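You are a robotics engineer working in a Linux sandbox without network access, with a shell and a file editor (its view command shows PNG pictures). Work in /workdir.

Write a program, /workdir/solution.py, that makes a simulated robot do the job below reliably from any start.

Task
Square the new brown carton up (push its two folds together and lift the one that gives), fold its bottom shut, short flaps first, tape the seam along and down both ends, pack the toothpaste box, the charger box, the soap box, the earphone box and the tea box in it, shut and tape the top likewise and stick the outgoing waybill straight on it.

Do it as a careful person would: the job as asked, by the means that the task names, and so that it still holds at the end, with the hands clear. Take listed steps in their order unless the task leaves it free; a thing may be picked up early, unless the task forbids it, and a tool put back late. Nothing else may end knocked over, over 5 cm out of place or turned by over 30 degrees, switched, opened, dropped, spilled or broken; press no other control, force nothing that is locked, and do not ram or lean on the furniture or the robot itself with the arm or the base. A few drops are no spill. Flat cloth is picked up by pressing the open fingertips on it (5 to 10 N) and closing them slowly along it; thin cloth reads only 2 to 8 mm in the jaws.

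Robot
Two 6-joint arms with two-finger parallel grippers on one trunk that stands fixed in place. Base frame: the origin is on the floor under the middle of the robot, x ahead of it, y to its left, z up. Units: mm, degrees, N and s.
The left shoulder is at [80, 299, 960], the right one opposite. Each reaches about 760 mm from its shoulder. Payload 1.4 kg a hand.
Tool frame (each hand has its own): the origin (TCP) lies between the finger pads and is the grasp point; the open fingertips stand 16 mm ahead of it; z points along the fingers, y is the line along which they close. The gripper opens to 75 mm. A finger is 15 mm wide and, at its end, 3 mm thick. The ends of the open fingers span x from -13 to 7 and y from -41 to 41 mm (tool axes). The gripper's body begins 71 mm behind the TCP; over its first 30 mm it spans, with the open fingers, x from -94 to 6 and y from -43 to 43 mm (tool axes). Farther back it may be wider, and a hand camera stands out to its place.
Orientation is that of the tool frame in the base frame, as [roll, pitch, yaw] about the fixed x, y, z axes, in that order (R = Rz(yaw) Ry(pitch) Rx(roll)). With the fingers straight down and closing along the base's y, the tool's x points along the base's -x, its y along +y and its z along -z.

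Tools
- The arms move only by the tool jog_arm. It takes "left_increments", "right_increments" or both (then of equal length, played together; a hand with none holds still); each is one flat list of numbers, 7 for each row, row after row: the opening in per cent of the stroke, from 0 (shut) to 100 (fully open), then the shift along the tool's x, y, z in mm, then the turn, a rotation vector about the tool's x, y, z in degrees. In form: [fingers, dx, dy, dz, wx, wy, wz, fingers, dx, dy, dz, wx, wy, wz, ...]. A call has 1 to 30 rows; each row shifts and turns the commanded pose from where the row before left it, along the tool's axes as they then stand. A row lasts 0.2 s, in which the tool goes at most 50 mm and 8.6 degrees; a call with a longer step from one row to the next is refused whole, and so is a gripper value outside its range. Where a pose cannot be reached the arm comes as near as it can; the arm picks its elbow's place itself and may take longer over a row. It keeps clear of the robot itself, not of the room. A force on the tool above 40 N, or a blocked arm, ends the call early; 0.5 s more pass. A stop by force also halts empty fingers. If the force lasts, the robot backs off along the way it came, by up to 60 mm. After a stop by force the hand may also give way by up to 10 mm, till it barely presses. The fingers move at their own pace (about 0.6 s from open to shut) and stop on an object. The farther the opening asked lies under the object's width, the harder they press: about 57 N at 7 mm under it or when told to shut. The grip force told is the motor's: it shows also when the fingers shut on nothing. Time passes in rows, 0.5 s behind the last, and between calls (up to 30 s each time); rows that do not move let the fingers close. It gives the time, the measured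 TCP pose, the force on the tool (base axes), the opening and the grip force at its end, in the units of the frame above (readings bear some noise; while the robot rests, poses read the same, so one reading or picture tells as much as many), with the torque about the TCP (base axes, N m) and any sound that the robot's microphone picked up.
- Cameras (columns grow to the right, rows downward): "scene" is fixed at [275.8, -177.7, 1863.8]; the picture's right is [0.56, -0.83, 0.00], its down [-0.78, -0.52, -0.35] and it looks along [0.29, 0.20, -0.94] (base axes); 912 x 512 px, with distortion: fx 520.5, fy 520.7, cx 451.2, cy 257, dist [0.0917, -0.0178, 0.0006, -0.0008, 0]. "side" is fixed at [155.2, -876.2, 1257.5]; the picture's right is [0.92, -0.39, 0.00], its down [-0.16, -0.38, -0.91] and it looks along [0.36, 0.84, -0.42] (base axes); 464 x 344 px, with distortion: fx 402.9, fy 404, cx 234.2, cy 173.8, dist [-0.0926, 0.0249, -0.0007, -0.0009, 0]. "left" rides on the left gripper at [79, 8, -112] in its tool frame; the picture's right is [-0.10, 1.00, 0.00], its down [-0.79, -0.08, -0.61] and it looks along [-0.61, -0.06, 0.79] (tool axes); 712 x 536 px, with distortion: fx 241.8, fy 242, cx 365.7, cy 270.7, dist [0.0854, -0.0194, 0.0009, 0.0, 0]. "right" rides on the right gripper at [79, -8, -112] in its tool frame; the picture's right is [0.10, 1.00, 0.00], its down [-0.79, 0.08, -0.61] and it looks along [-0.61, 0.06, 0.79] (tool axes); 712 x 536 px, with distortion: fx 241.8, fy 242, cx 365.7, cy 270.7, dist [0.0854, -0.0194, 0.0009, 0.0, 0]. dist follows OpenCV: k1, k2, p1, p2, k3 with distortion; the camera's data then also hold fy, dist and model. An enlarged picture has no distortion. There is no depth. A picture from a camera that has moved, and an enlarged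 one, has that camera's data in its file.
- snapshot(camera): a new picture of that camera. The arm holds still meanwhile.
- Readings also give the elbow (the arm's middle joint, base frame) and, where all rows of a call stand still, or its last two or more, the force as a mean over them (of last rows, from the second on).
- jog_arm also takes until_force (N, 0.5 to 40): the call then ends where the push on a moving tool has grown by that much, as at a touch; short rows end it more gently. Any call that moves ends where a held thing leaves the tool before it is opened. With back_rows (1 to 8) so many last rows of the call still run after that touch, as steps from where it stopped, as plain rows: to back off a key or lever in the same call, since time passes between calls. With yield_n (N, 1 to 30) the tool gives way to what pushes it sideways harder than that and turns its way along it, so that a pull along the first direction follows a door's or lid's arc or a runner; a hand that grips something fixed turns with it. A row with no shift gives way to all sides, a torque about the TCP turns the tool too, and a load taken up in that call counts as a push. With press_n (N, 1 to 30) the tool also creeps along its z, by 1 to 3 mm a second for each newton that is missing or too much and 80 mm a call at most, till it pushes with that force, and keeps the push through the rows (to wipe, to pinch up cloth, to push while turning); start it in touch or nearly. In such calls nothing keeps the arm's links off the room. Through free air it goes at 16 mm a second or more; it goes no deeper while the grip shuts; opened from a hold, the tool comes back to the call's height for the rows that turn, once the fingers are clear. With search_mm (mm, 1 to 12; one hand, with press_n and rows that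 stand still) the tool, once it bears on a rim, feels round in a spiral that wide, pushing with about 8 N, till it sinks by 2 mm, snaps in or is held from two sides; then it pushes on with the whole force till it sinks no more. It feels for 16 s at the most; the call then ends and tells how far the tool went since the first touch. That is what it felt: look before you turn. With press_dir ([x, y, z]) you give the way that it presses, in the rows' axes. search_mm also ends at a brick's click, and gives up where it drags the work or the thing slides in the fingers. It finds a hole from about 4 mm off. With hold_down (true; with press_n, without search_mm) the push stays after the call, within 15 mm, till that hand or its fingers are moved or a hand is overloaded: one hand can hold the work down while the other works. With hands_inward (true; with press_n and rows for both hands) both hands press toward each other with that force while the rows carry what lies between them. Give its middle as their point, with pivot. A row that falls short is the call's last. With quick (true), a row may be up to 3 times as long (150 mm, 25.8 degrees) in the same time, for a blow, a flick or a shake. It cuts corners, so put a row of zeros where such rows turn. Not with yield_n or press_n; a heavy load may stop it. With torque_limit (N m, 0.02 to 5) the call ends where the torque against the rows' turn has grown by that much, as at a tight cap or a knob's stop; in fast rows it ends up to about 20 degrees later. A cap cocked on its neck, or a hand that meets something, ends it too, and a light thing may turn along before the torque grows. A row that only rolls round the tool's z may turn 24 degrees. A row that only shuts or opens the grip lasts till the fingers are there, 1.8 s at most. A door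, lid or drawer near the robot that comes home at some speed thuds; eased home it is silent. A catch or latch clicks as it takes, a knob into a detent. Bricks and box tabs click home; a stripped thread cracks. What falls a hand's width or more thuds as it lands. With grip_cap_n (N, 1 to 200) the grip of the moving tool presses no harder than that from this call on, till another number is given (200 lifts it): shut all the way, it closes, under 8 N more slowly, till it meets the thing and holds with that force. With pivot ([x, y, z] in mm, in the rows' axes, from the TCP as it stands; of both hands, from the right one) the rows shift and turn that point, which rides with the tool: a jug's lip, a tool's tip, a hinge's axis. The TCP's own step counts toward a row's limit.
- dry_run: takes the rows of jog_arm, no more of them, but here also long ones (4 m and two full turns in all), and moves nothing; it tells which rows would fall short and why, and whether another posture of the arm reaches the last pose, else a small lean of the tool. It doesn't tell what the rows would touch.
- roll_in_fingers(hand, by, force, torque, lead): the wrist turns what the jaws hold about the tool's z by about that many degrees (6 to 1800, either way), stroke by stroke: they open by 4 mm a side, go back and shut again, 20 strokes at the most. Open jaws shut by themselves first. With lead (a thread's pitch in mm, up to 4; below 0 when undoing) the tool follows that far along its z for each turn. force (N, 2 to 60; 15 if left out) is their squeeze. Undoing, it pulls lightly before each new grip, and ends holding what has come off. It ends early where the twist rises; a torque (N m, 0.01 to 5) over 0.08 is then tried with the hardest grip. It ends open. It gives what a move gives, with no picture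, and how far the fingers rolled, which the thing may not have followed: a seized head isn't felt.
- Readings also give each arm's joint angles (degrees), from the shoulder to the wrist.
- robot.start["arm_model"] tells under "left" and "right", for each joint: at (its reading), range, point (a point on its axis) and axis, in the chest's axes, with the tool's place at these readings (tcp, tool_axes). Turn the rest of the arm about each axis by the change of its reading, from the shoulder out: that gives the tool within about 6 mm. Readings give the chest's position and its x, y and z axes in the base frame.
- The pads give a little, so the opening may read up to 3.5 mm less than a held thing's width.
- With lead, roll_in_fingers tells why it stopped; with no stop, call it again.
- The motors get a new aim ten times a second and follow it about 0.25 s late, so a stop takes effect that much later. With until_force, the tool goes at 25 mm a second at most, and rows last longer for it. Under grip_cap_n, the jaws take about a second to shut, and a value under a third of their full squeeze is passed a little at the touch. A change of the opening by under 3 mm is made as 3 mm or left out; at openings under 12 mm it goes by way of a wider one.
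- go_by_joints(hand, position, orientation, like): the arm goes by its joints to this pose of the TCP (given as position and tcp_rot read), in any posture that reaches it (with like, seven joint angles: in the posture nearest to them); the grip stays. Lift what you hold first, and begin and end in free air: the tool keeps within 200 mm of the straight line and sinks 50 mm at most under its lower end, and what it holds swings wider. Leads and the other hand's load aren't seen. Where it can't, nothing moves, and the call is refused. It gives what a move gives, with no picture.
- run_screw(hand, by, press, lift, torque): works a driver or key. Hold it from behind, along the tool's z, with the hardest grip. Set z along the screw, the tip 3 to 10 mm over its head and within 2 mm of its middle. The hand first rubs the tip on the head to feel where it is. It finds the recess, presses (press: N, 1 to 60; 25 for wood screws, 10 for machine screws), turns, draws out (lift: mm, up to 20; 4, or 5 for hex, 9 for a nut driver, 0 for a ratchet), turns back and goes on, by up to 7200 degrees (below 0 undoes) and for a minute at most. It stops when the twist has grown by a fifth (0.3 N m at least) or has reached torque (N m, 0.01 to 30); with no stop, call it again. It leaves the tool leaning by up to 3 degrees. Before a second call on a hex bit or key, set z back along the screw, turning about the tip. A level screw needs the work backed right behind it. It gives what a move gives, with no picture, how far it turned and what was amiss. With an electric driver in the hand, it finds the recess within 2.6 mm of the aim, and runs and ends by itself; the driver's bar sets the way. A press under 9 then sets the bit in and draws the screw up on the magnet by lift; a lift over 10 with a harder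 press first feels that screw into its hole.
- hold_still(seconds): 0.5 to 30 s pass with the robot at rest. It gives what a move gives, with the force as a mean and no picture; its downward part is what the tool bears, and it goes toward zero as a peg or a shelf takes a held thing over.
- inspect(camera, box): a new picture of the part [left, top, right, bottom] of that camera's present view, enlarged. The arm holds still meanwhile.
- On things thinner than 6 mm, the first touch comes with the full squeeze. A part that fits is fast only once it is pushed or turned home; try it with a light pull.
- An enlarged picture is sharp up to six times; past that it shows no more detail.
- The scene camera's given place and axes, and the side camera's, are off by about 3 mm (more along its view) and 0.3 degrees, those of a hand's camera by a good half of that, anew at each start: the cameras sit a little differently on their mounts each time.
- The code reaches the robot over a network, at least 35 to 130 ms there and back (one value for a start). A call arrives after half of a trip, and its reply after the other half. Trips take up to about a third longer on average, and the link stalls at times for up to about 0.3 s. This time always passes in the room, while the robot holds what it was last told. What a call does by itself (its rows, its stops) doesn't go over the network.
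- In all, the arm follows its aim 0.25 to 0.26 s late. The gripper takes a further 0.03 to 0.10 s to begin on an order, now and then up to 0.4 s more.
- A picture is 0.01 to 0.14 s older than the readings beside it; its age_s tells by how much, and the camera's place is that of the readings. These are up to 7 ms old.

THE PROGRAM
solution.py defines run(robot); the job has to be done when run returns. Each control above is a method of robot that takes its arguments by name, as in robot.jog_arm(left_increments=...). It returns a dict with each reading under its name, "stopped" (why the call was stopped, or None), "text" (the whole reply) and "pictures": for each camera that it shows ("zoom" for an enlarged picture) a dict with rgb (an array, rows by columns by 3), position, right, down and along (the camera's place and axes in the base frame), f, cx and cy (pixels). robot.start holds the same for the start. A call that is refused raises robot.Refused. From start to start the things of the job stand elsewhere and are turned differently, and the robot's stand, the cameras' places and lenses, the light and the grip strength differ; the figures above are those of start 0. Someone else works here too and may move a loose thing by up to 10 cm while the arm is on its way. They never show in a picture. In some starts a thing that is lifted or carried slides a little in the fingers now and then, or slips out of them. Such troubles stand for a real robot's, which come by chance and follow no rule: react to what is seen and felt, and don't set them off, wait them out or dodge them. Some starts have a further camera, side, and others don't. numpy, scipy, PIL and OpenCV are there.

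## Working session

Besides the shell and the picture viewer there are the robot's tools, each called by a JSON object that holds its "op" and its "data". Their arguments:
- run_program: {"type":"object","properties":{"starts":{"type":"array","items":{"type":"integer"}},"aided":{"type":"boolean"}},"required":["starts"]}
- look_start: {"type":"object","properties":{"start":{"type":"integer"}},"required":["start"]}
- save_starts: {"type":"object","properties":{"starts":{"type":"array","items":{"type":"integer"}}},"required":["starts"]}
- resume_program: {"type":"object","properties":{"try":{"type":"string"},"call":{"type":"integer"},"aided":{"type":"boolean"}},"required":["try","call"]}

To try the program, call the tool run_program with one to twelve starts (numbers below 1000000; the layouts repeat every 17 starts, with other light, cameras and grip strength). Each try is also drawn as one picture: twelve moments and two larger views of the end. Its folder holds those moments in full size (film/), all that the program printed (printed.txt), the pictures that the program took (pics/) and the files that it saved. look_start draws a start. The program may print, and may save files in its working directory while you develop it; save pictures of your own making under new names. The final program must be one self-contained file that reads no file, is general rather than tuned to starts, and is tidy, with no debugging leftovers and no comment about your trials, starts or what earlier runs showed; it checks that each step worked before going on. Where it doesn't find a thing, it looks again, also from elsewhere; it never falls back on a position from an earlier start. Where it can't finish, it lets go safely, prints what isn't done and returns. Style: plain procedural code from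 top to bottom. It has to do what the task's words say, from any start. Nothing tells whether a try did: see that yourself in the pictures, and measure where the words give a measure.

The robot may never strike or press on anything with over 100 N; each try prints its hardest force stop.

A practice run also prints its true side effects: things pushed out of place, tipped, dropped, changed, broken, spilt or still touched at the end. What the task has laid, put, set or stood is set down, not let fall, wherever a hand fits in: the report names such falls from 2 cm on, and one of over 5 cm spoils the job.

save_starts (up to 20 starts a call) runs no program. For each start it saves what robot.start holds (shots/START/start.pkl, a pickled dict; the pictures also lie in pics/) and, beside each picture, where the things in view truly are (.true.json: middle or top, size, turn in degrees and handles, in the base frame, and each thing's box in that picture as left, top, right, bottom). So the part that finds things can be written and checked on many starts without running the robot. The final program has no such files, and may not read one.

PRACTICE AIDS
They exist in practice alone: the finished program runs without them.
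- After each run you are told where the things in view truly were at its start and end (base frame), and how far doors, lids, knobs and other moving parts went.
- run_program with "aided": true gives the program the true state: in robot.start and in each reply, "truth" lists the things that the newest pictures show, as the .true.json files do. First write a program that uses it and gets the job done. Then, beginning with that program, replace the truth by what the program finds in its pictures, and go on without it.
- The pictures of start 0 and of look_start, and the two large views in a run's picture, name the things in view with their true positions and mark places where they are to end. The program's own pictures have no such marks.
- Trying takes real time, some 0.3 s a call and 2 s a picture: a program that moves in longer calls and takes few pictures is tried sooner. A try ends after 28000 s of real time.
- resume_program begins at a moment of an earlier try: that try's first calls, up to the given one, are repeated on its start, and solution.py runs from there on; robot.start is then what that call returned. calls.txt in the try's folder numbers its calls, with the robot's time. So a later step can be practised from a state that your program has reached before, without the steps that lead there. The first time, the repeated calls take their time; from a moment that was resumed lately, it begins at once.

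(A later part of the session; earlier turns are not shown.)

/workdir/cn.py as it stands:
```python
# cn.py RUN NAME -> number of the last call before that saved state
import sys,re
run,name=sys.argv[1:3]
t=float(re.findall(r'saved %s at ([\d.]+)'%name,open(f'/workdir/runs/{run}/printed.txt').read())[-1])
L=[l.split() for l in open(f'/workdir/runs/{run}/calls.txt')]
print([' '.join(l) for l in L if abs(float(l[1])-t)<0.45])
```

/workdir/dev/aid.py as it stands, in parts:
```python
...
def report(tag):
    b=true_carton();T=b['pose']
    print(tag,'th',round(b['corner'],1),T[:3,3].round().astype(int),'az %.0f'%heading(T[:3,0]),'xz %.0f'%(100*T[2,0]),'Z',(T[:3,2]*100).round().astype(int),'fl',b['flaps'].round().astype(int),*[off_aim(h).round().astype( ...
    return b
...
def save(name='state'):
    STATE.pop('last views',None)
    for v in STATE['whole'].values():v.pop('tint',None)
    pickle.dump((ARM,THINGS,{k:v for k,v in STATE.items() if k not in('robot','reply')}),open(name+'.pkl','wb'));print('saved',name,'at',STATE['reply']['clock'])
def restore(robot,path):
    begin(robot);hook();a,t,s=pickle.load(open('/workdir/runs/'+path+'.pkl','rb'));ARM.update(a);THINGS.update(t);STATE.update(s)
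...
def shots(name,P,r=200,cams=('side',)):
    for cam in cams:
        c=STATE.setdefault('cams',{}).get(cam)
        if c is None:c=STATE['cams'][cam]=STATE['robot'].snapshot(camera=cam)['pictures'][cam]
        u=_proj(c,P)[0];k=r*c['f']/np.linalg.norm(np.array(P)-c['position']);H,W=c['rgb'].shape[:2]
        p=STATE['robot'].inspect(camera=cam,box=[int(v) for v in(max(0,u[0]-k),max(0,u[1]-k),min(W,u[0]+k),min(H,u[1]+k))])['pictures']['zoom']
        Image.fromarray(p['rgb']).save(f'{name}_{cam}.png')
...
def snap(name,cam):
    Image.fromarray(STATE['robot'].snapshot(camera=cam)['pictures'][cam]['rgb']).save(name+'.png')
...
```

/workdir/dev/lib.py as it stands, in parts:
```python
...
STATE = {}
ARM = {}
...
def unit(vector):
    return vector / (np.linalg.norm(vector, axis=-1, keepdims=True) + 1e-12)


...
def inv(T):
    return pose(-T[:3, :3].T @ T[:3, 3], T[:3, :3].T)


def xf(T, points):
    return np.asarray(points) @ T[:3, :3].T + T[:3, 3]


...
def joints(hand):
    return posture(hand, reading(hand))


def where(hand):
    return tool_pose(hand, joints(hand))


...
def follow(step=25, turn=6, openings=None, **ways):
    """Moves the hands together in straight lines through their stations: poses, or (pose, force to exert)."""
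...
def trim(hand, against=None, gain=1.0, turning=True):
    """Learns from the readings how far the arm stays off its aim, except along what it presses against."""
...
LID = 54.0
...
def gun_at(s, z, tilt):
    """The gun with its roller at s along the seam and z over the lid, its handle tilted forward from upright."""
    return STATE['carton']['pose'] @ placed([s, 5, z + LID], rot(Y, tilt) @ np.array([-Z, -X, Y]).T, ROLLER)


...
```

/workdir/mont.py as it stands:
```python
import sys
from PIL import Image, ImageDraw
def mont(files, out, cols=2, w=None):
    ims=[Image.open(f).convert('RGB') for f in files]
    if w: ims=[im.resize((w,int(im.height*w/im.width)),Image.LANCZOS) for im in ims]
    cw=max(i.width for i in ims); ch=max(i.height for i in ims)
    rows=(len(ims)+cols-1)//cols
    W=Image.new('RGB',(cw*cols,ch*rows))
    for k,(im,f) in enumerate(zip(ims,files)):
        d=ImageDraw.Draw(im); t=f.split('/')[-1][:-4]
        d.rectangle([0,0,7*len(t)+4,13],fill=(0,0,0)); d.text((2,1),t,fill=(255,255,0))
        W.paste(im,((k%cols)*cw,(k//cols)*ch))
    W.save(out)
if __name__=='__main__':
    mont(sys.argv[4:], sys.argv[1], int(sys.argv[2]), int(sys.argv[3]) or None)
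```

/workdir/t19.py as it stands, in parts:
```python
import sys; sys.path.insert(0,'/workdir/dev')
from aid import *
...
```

View /workdir/runs/085_start0/film.png

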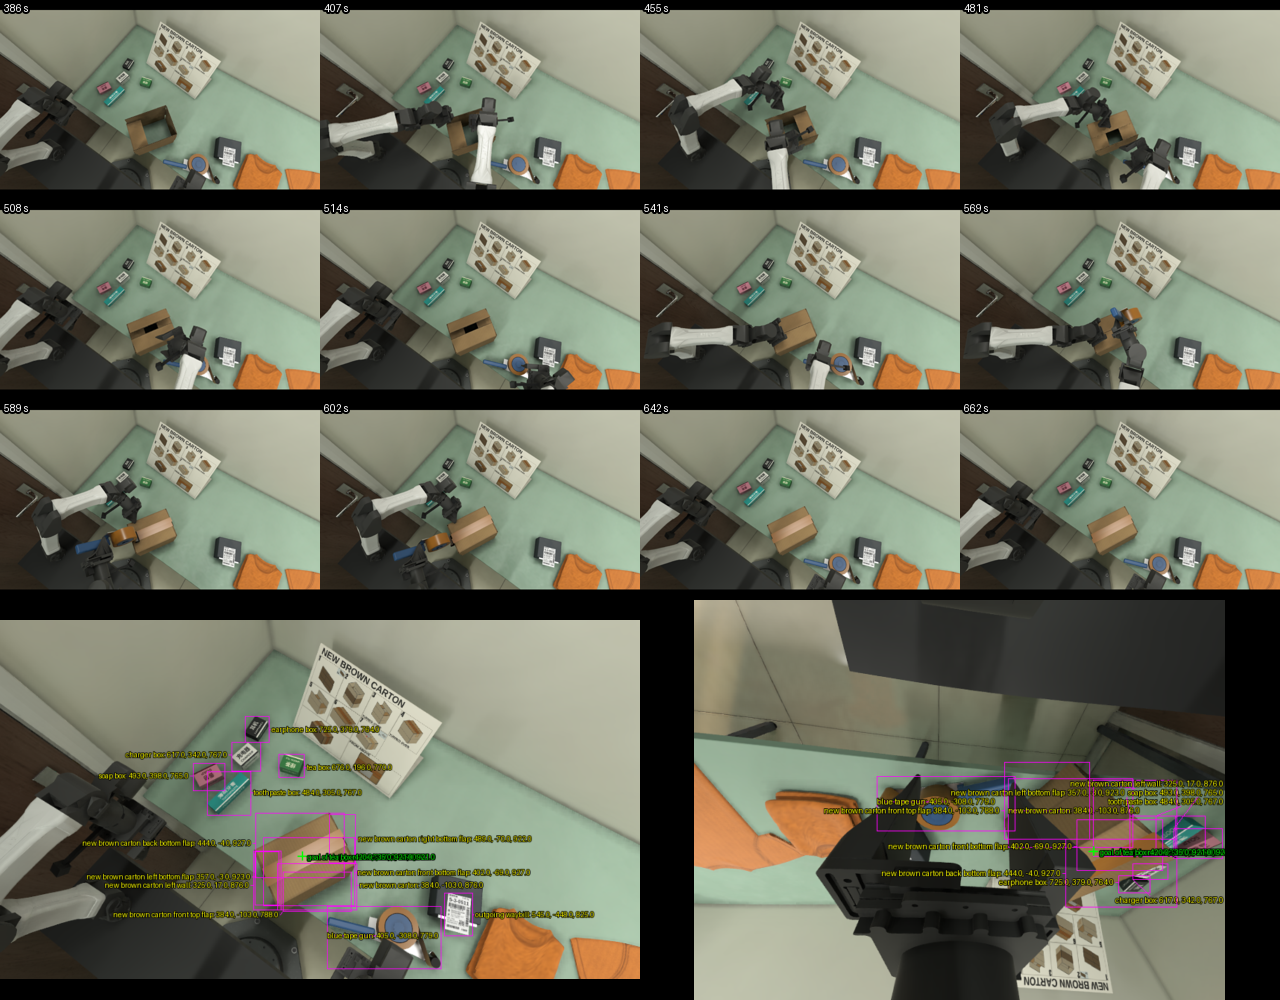

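```bash
cd /workdir && python3 mont.py view/m.png 2 700 runs/085_start0/end_left.png runs/085_start0/end_right.png; python3 cn.py 085_start0 edge; python3 cn.py 085_start0 taped; sed -n '440,470p' runs/085_start0/calls.txt | tr '\n' ';'
```

```text
['438 589.0 s jog_arm', '439 589.1 s snapshot', '440 589.2 s snapshot']
['475 641.6 s jog_arm', '476 641.7 s inspect']
440 589.2 s snapshot;441 590.4 s jog_arm;442 591.6 s jog_arm;443 592.8 s jog_arm;444 593.8 s jog_arm;445 594.8 s jog_arm;446 595.8 s jog_arm;447 596.6 s jog_arm;448 597.6 s jog_arm;449 598.6 s jog_arm;450 599.6 s jog_arm;451 600.6 s jog_arm;452 601.6 s jog_arm;453 601.7 s snapshot;454 601.8 s snapshot;455 603.0 s jog_arm;456 604.2 s jog_arm;457 605.4 s jog_arm;458 606.6 s jog_arm;459 607.8 s jog_arm;460 609.0 s jog_arm;461 611.6 s jog_arm;462 614.8 s jog_arm;463 614.9 s snapshot;464 615.0 s snapshot;465 617.4 s jog_arm;466 625.1 s jog_arm;467 628.9 s jog_arm;468 629.7 s jog_arm;469 630.7 s jog_arm;470 631.5 s jog_arm;
```

View /workdir/view/m.png

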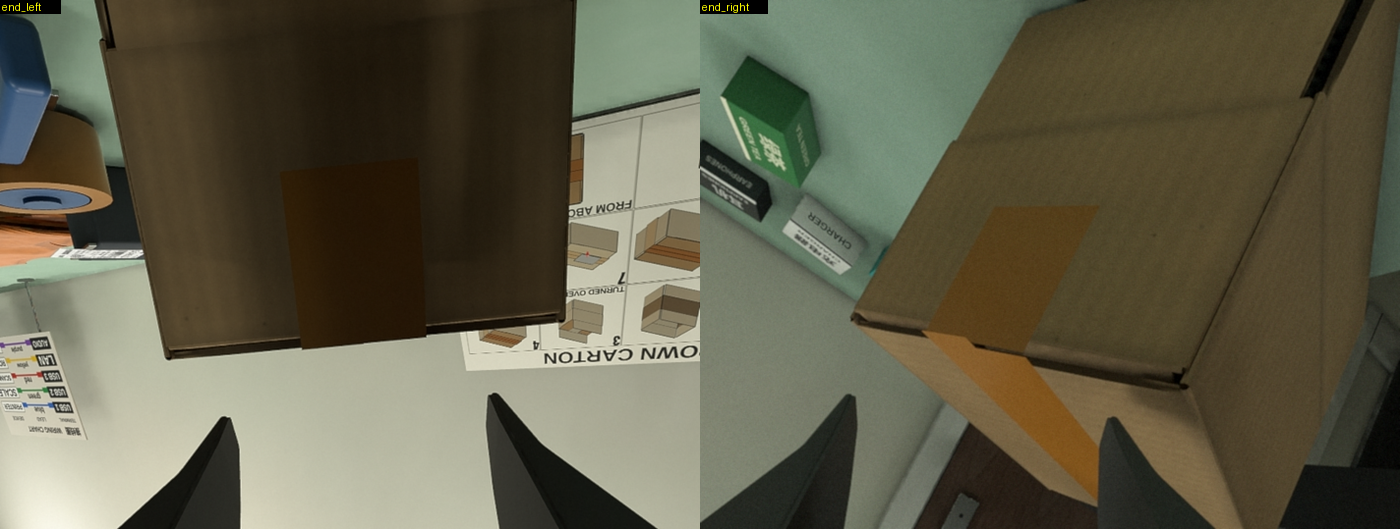

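```bash
cd /workdir
cat > solution.py <<'E'
import sys; sys.path.insert(0,'/workdir/dev')
from aid import *
def run(robot):
    restore(robot,'085_start0/edge')
    grip=STATE['gun'];C = STATE['carton']['pose']
    def roll(s, z, tilt, inward=0, down=0, gain=0.7):
        force = C[:3, :3] @ [inward, 0, -down]
        follow(8, 3, right=(gun_at(s, z, tilt) @ grip, force), left=(ARM['left']['aim'], ARM['left']['force'] * Z - 0.5 * force * [1, 1, 0]))
        trim('right', unit(force) if force.any() else None, gain)
        s, side, z = xf(inv(C) @ where('right'), ARM['right']['point'])
        G=inv(C)@where('right')@inv(grip)
        print('  roll', np.round([s, side, z - LID]), round(tilt), round(np.degrees(np.arctan2(-G[0,0],-G[2,0]))), joints('right').round().astype(int), ARM['right']['trim'].round().astype(int),*[h[6:] for h in STATE['heard']]); STATE['heard'].clear()
        return s, z - LID
    top=9
    roll(108, top, 52, down=5, gain=0.5)
    roll(114, top, 52, down=1, gain=0.3)
    for s, z in ((128, top), (137, 0), (137, -12), (128, -14)):
        roll(s, z, 54, gain=0.4)
    roll(125, -14, 54, -2, gain=0.4)
    wall = roll(124, -14, 54, -5, gain=0.4)[0]
    for z in (-28, -42, -56, -68):
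        wall = roll(wall, z, 54, -5, gain=0.6)[0]
    save('wall')
    for tilt in (48,42,38):
        roll(wall, -68, tilt, -7, gain=0.3)
    shots('cut',xf(C,[110,0,0]),130,('side','scene'));snap('left','left');snap('right','right')
    roll(wall, -76, 38, -7, gain=0.3)
    roll(wall+3, -76, 33, -7, gain=0.3)
    roll(wall+3, -76, 33, -10, gain=0.)
    report('')
    roll(wall+10, -76, 33, gain=0.)
    roll(wall+10, -90, 33, gain=0.3)
    roll(wall+5, -90, 26, gain=0.3)
    report('')
E
```

```text
(no output)
```

{"op": "resume_program", "data": {"try": "085_start0", "call": 440, "aided": true}}

```text
start 0: the program ran to its end; ended at 614 s after 31 calls; force stops 0; side effects: send carton back bottom is still touched; send gun is still touched; picture: runs/086_start0/film.png
truly, at the start (base frame, mm): new brown carton middle [505.0, 99.0, 752.0], turned -68.0 degrees; toothpaste box middle [484.0, 305.0, 767.0], turned -7.0 degrees; new brown carton inside top [463.0, 82.0, 828.0], turned -68.0 degrees; charger box middle [617.0, 342.0, 767.0], turned -9.0 degrees; soap box middle [493.0, 398.0, 765.0], turned 154.0 degrees; earphone box middle [725.0, 379.0, 764.0], turned 6.0 degrees; tea box middle [676.0, 196.0, 770.0], turned 105.0 degrees; outgoing waybill middle [545.0, -448.0, 825.0], turned -69.0 degrees; new brown carton front bottom flap middle [422.0, 66.0, 752.0], turned to 0.0 degrees (shut 90.0, open 0.0); new brown carton left bottom flap middle [413.0, 100.0, 758.0], turned to 0.0 degrees (shut 90.0, open 0.0); new brown carton back bottom flap middle [478.0, -74.0, 761.0], turned to 0.0 degrees (shut 90.0, open 0.0); new brown carton left wall middle [492.0, 131.0, 758.0], turned to 2.0 degrees (shut 90.0, open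 0.0); new brown carton right bottom flap middle [495.0, -105.0, 754.0], turned to -0.0 degrees (shut 90.0, open 0.0); door lever middle [189.0, 572.0, 1021.0], turned to -0.0 degrees (shut 0.0, open 40.0); new brown carton left top flap middle [571.0, 163.0, 758.0], turned to 0.0 degrees (shut 90.0, open 0.0); new brown carton back wall middle [560.0, -41.0, 761.0], turned to 178.0 degrees (shut 90.0, open 0.0)
truly, at the end (base frame, mm): new brown carton middle [386.0, -103.0, 876.0], turned -28.0 degrees; toothpaste box middle [484.0, 305.0, 767.0], turned -7.0 degrees; new brown carton inside top [422.0, -35.0, 921.0], turned -28.0 degrees; charger box middle [617.0, 342.0, 767.0], turned -9.0 degrees; earphone box middle [725.0, 379.0, 764.0], turned 6.0 degrees; tea box middle [676.0, 196.0, 770.0], turned 105.0 degrees; outgoing waybill middle [545.0, -448.0, 825.0], turned -69.0 degrees; blue tape gun middle [277.0, 55.0, 996.0], turned -23.0 degrees; new brown carton left bottom flap middle [359.0, -3.0, 923.0], turned to 90.6 degrees (shut 90.0, open 0.0); new brown carton back bottom flap middle [446.0, -3.0, 927.0], turned to 90.3 degrees (shut 90.0, open 0.0); new brown carton back wall middle [463.0, 30.0, 876.0], turned to 92.5 degrees (shut 90.0, open 0.0); new brown carton left wall middle [326.0, 16.0, 876.0], turned to 87.5 degrees (shut 90.0, open 0.0); new brown carton front bottom flap middle [404.0, -69.0, 927.0], turned to 90.3 degrees (shut 90.0, open 0.0); new brown carton right bottom flap middle [491.0, -69.0, 921.0], turned to 92.6 degrees (shut 90.0, open 0.0); new brown carton back top flap middle [464.0, 31.0, 788.0], turned to -1.3 degrees (shut 90.0, open 0.0); new brown carton left top flap middle [326.0, 16.0, 791.0], turned to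 1.0 degrees (shut 90.0, open 0.0)
truly, parts that move: new brown carton front bottom flap turns from 90 (shut) to 0 (open) degrees: 0 at the start, 0 to 90.3 on the way, 90.3 at the end; new brown carton left bottom flap turns from 90 (shut) to 0 (open) degrees: 0 at the start, 0 to 90.7 on the way, 90.6 at the end; new brown carton back bottom flap turns from 90 (shut) to 0 (open) degrees: 0 at the start, 0 to 90.4 on the way, 90.3 at the end; new brown carton left wall turns from 90 (shut) to 0 (open) degrees: 2 at the start, 2 to 87.6 on the way, 87.5 at the end; new brown carton right bottom flap turns from 90 (shut) to 0 (open) degrees: -0 at the start, -0 to 92.6 on the way, 92.6 at the end; door lever turns from 0 (shut) to 40 (open) degrees: -0 at the start, -0 to -0 on the way, -0 at the end; new brown carton left top flap turns from 90 (shut) to 0 (open) degrees: 0 at the start, 0 to 1.1 on the way, 1 at the end; new brown carton back wall turns from 90 (shut) to 0 (open) degrees: 178 at the start, 92.4 to 178 on the way, 92.5 at the end
  roll [111.   3.  11.] 52 52 [ 84 -12 141 -44 115 -50] [ 0 -1  0 -1  0  1]  rip
  roll [122.   0.  11.] 52 51 [ 85 -11 140 -44 116 -49] [ 0 -1  0  0  0  1]
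  roll [136.   3.   8.] 54 52 [ 88  -8 139 -44 119 -49] [ 0  0  0 -1  0  0]
  roll [142.   1.   2.] 54 53 [ 90  -6 139 -48 121 -51] [0 0 0 0 0 0]
  roll [140.   4. -11.] 54 53 [ 90  -4 141 -51 122 -51] [ 0  0  0 -1  0  0]
  roll [130.   4. -13.] 54 54 [ 89  -5 142 -52 120 -51] [ 0  0  0 -1  1  0]
  roll [127.   5. -12.] 54 54 [ 88  -5 143 -52 120 -51] [ 0  0  0 -1  1  0]
  roll [119.   7. -11.] 54 55 [ 88  -5 143 -52 120 -52] [ 0  0  0 -1  0  0]  rip
  roll [119.   1. -23.] 54 55 [ 87  -3 145 -56 118 -52] [0 0 0 0 1 0]  rip
  roll [119.   1. -35.] 54 55 [ 87  -1 147 -60 118 -52] [0 0 0 0 1 1]
  roll [119.   2. -53.] 54 54 [ 87   3 148 -65 118 -52] [0 0 0 0 1 1]  rip
  roll [120.   2. -65.] 54 54 [ 87   6 149 -69 118 -52] [0 0 0 1 2 2]
saved wall at 601.7
  roll [120.   7. -69.] 48 48 [ 84   0 150 -63 116 -45] [0 0 0 0 1 2]
  roll [119.   6. -68.] 42 42 [ 80  -5 150 -58 112 -39] [0 0 0 0 1 2]
  roll [119.   3. -63.] 38 39 [ 77  -8 150 -56 109 -37] [0 0 0 1 1 2]
  roll [120.  -3. -63.] 38 38 [ 77  -7 150 -59 109 -36] [0 0 1 1 1 2]
  roll [124.  -5. -60.] 33 33 [ 74 -10 150 -57 105 -31] [0 1 1 1 1 3]
  roll [119.  -4. -58.] 33 34 [ 74 -11 150 -56 105 -32] [0 1 1 1 1 3]
 th 87.5 [425 -36 875] az 152 xz 0 Z [  0   0 100] fl [91 93 90 90  1  0 -1 -1] [-2  1 -2] [ 8  6 18] give 76 62
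  roll [147.  -1. -80.] 33 29 [ 75  -8 150 -56 106 -27] [0 1 1 1 1 3]
  roll [153.  -2. -91.] 33 29 [ 76  -6 151 -60 106 -27] [0 1 1 2 2 2]
  roll [162.  -8. -80.] 26 21 [ 69 -11 152 -58  97 -19] [-1  1  1  2  2  0]
 th 87.5 [425 -36 875] az 152 xz 0 Z [  0   0 100] fl [91 93 90 90  1  0 -1 -1] [ 0  0 -1] [-23  31  10] give 66 28
```

```bash
cd /workdir; cat solution.py; ls runs/086_start0; cat src/j_tape.py
```

```text
import sys; sys.path.insert(0,'/workdir/dev')
from aid import *
def run(robot):
    restore(robot,'085_start0/edge')
    grip=STATE['gun'];C = STATE['carton']['pose']
    def roll(s, z, tilt, inward=0, down=0, gain=0.7):
        force = C[:3, :3] @ [inward, 0, -down]
        follow(8, 3, right=(gun_at(s, z, tilt) @ grip, force), left=(ARM['left']['aim'], ARM['left']['force'] * Z - 0.5 * force * [1, 1, 0]))
        trim('right', unit(force) if force.any() else None, gain)
        s, side, z = xf(inv(C) @ where('right'), ARM['right']['point'])
        G=inv(C)@where('right')@inv(grip)
        print('  roll', np.round([s, side, z - LID]), round(tilt), round(np.degrees(np.arctan2(-G[0,0],-G[2,0]))), joints('right').round().astype(int), ARM['right']['trim'].round().astype(int),*[h[6:] for h in STATE['heard']]); STATE['heard'].clear()
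        return s, z - LID
    top=9
    roll(108, top, 52, down=5, gain=0.5)
    roll(114, top, 52, down=1, gain=0.3)
    for s, z in ((128, top), (137, 0), (137, -12), (128, -14)):
        roll(s, z, 54, gain=0.4)
    roll(125, -14, 54, -2, gain=0.4)
    wall = roll(124, -14, 54, -5, gain=0.4)[0]
    for z in (-28, -42, -56, -68):
        wall = roll(wall, z, 54, -5, gain=0.6)[0]
    save('wall')
    for tilt in (48,42,38):
        roll(wall, -68, tilt, -7, gain=0.3)
    shots('cut',xf(C,[110,0,0]),130,('side','scene'));snap('left','left');snap('right','right')
    roll(wall, -76, 38, -7, gain=0.3)
    roll(wall+3, -76, 33, -7, gain=0.3)
    roll(wall+3, -76, 33, -10, gain=0.)
    report('')
    roll(wall+10, -76, 33, gain=0.)
    roll(wall+10, -90, 33, gain=0.3)
    roll(wall+5, -90, 26, gain=0.3)
    report('')
calls.txt
cut_scene.png
cut_side.png
film
film.png
left.png
pics
printed.txt
right.png
solution.py
wall.pkl


# ---------------------------------------------------------------- taping

ROLLER = np.array([230.0, -34, 28])
TAPE_WAY = [(-160, -50, 0), (-125, 0, 0), (-100, 12, 3), (-30, 12, 20), (40, 12, 35), (110, 12, 50), (137, -10, 54), (126, -68, 54), (126, -68, 30)]


def gun_grip(slant, reverse):
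    """On the handle, as near to the roll as the fingers' sloping backs allow."""
    along = 42 if reverse else min(42, 23 + slant)
    return pose([along, 0, 25 if reverse else 30], rot(Y, -slant) @ lean(spin=180 * reverse))


def carrying_grip(*places):
    slants = range(40, 0, -5)
    scores = rate('right', [[up @ T @ gun_grip(slant, False) for T in places for up in (np.eye(4), shift(z=85))] for slant in slants],
                  surroundings('gun'), 60)
    return gun_grip(choose('take the gun', slants, np.minimum(scores, 12)), False)


def gun_at(s, z, tilt):
    """The gun with its roller at s along the seam and z over the lid, its handle tilted forward from upright."""
    return STATE['carton']['pose'] @ placed([s, 5, z + LID], rot(Y, tilt) @ np.array([-Z, -X, Y]).T, ROLLER)


def gun_stand():
    """A free place where the gun can be put with one grip and taken with the reverse one, which taping needs."""
    site = work_site()
    box = [block([*site[:2], TABLE], site[2], [LENGTH + 50, WIDTH + 50, 10])]
    places = [pose([x, y, TABLE], rot(Z, yaw)) for x in range(220, 561, 20) for y in range(-480, -139, 20)
              for yaw in (*range(-110, -39, 10), *range(40, 111, 10))]
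    grips = [carrying_grip(THINGS['gun']), gun_grip(0, True), gun_grip(20, True)]
    scores = np.minimum(20, rate('right', [[up @ T @ grip for grip in grips for up in (np.eye(4), shift(z=85))] for T in places], surroundings('gun'), 60))
    for k in np.flatnonzero(scores > -2):
        blocks = bulk('gun', places[k])
        x, y, _ = corners(blocks).reshape(-1, 3).T
        others = box + bulk('feeder', THINGS['feeder'])
        scores[k] = min(scores[k], apart(blocks, others), x.min() - STATE['front'] + 20, y.min() - THINGS['feeder'][1, 3] + 80)
        scores[k] += 0.1 * min(apart(blocks, box), 60)
    return choose('turn the gun', places, scores)


def move_gun(goal):
    grip = pick('right', 'gun', lambda: carrying_grip(THINGS['gun'], goal), 90)
    put('right', 'gun', goal, grip)


def take_gun():
    """Takes the gun from its stand in the reverse grip."""
    def best_grip():
        grips = [gun_grip(slant, True) for slant in range(0, 26, 5)]
        return choose('hold the gun', grips, np.minimum(
            rate('right', [[THINGS['gun'] @ grip] for grip in grips], surroundings('gun'), 60) + 15,
            rate('right', [[gun_at(*at) @ grip for at in TAPE_WAY] for grip in grips], ROOM + STATE['walls'], 22)))

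    grip = pick('right', 'gun', best_grip, 90)
    ARM['right']['point'] = xf(inv(grip), ROLLER)
    return grip


def hold_seam():
    """Presses both long flaps shut with the left hand's open fingers."""
    C = STATE['carton']['pose']

    def above(tilt, height):
        return C @ placed([45, 0, LID + 5 + height], lean(180, tilt), TIP)

    tilts = (30, 35, 40, 45)
    tilt = choose('hold the seam', tilts, rate('left', [[above(t, 0), above(t, 60)] for t in tilts], surroundings('carton'), 55) + np.array(tilts) / 2)
    travel('left', above(tilt, 60), surroundings(), 70)
    settle('left')
    if carton_moved():
        return hold_seam()
    follow(8, left=[above(tilt, 35), (above(tilt, 15), -9 * Z), (above(tilt, 0), -18 * Z)])
    STATE['carton'] = with_folds(STATE['carton'], (2, 3), 90)
    report('held')


def hold_lid(grip):
    """Moves the left hand to the lid's far edge, out of the gun's way, and holds the carton down there."""
    C = STATE['carton']['pose']
    other = as_obstacle('right', posture('right', np.array([gun_at(*at) @ grip for at in TAPE_WAY[3:]])), 22, ARM['right']['held'])
    places = [C @ placed([s, -66, LID + 3], lean(towards, tilt, spin), TIP) for s in (-20, 20, 60)
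              for towards in range(60, 151, 15) for tilt in (25, 35, 45) for spin in range(-180, 180, 30)]
    T = choose('hold the lid', places, rate('left', [[T, shift(z=45) @ T] for T in places], surroundings('carton'), 0, None, other))
    follow(10, left=[ARM['left']['aim'], lifted('left', 60)])
    travel('left', shift(z=45) @ T, surroundings(), 0)
    settle('left')
    follow(8, left=[T, (T, -14 * Z)])


def lay_tape(grip):
    """Rolls the tape up the right end, along the seam and down the left end, and cuts it."""
    C = STATE['carton']['pose']

    def roll(s, z, tilt, inward=0, down=0, gain=0.7):
        force = C[:3, :3] @ [inward, 0, -down]
        follow(8, 3, right=(gun_at(s, z, tilt) @ grip, force), left=(ARM['left']['aim'], ARM['left']['force'] * Z - 0.5 * force * [1, 1, 0]))
        trim('right', unit(force) if force.any() else None, gain)
        s, side, z = xf(inv(C) @ where('right'), ARM['right']['point'])
        print('  roll', np.round([s, side, z - LID]), round(tilt), *[h[6:] for h in STATE['heard']]); STATE['heard'].clear()
        return s, z - LID

    travel('right', gun_at(-165, -50, 0) @ grip, surroundings())
    settle('right')
    roll(-140, -50, 0)
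    roll(-125, -50, 0, 2)
    wall = roll(-123, -50, 0, 5)[0]
    for z, push in ((-32, 5), (-14, 4), (0, 2.5), (8, 2), (14, 2), (20, 2), (26, 2)):
        s, height = roll(wall, z, 0, push, gain=0.5)
        if s > wall + 7:
            break
    s = max(s, wall + 20)
    roll(s, height, 2, gain=0)
    roll(s + 3, 15, 3, down=4, gain=0.5)
    top = roll(s + 6, 15, 4, down=8, gain=0.5)[1]
    for s in np.arange(s + 26, -29, 22):
        top = roll(s, top, (s + 115) / 5, down=8)[1]
    report('first part')
    hold_lid(grip)
    for s in np.linspace(s, 95, 6)[1:]:
        top = roll(s, top, (s + 115) / 4.3, down=8)[1]
    report('second part')
    save('edge')
    roll(108, top, 52, down=5, gain=0.5)
    roll(114, top, 52, down=1, gain=0.3)
    for s, z in ((128, top), (137, 0), (137, -12), (128, -14)):
        roll(s, z, 54, gain=0.4)
    roll(125, -14, 54, -2, gain=0.4)
    wall = roll(124, -14, 54, -5, gain=0.4)[0]
    for z in (-28, -42, -56, -68):
        wall = roll(wall, z, 54, -5, gain=0.6)[0]
    report('far wall')
    for tilt in range(48, 23, -6):
        roll(wall, -68, tilt, -5, gain=0.3)
    roll(wall, -68, tilt)
    roll(wall + 40, -60, 35)
    follow(10, left=[ARM['left']['aim'], lifted('left', 60)])
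    report('cut')


def tape_seam():
    grip = take_gun()
    hold_seam()
    STATE['gun'] = grip
    save('gun')
    lay_tape(grip)
    park('left')
    put('right', 'gun', STATE['stand'], grip)
    park('right')
    find_carton(corner=3)
    report('taped')
```

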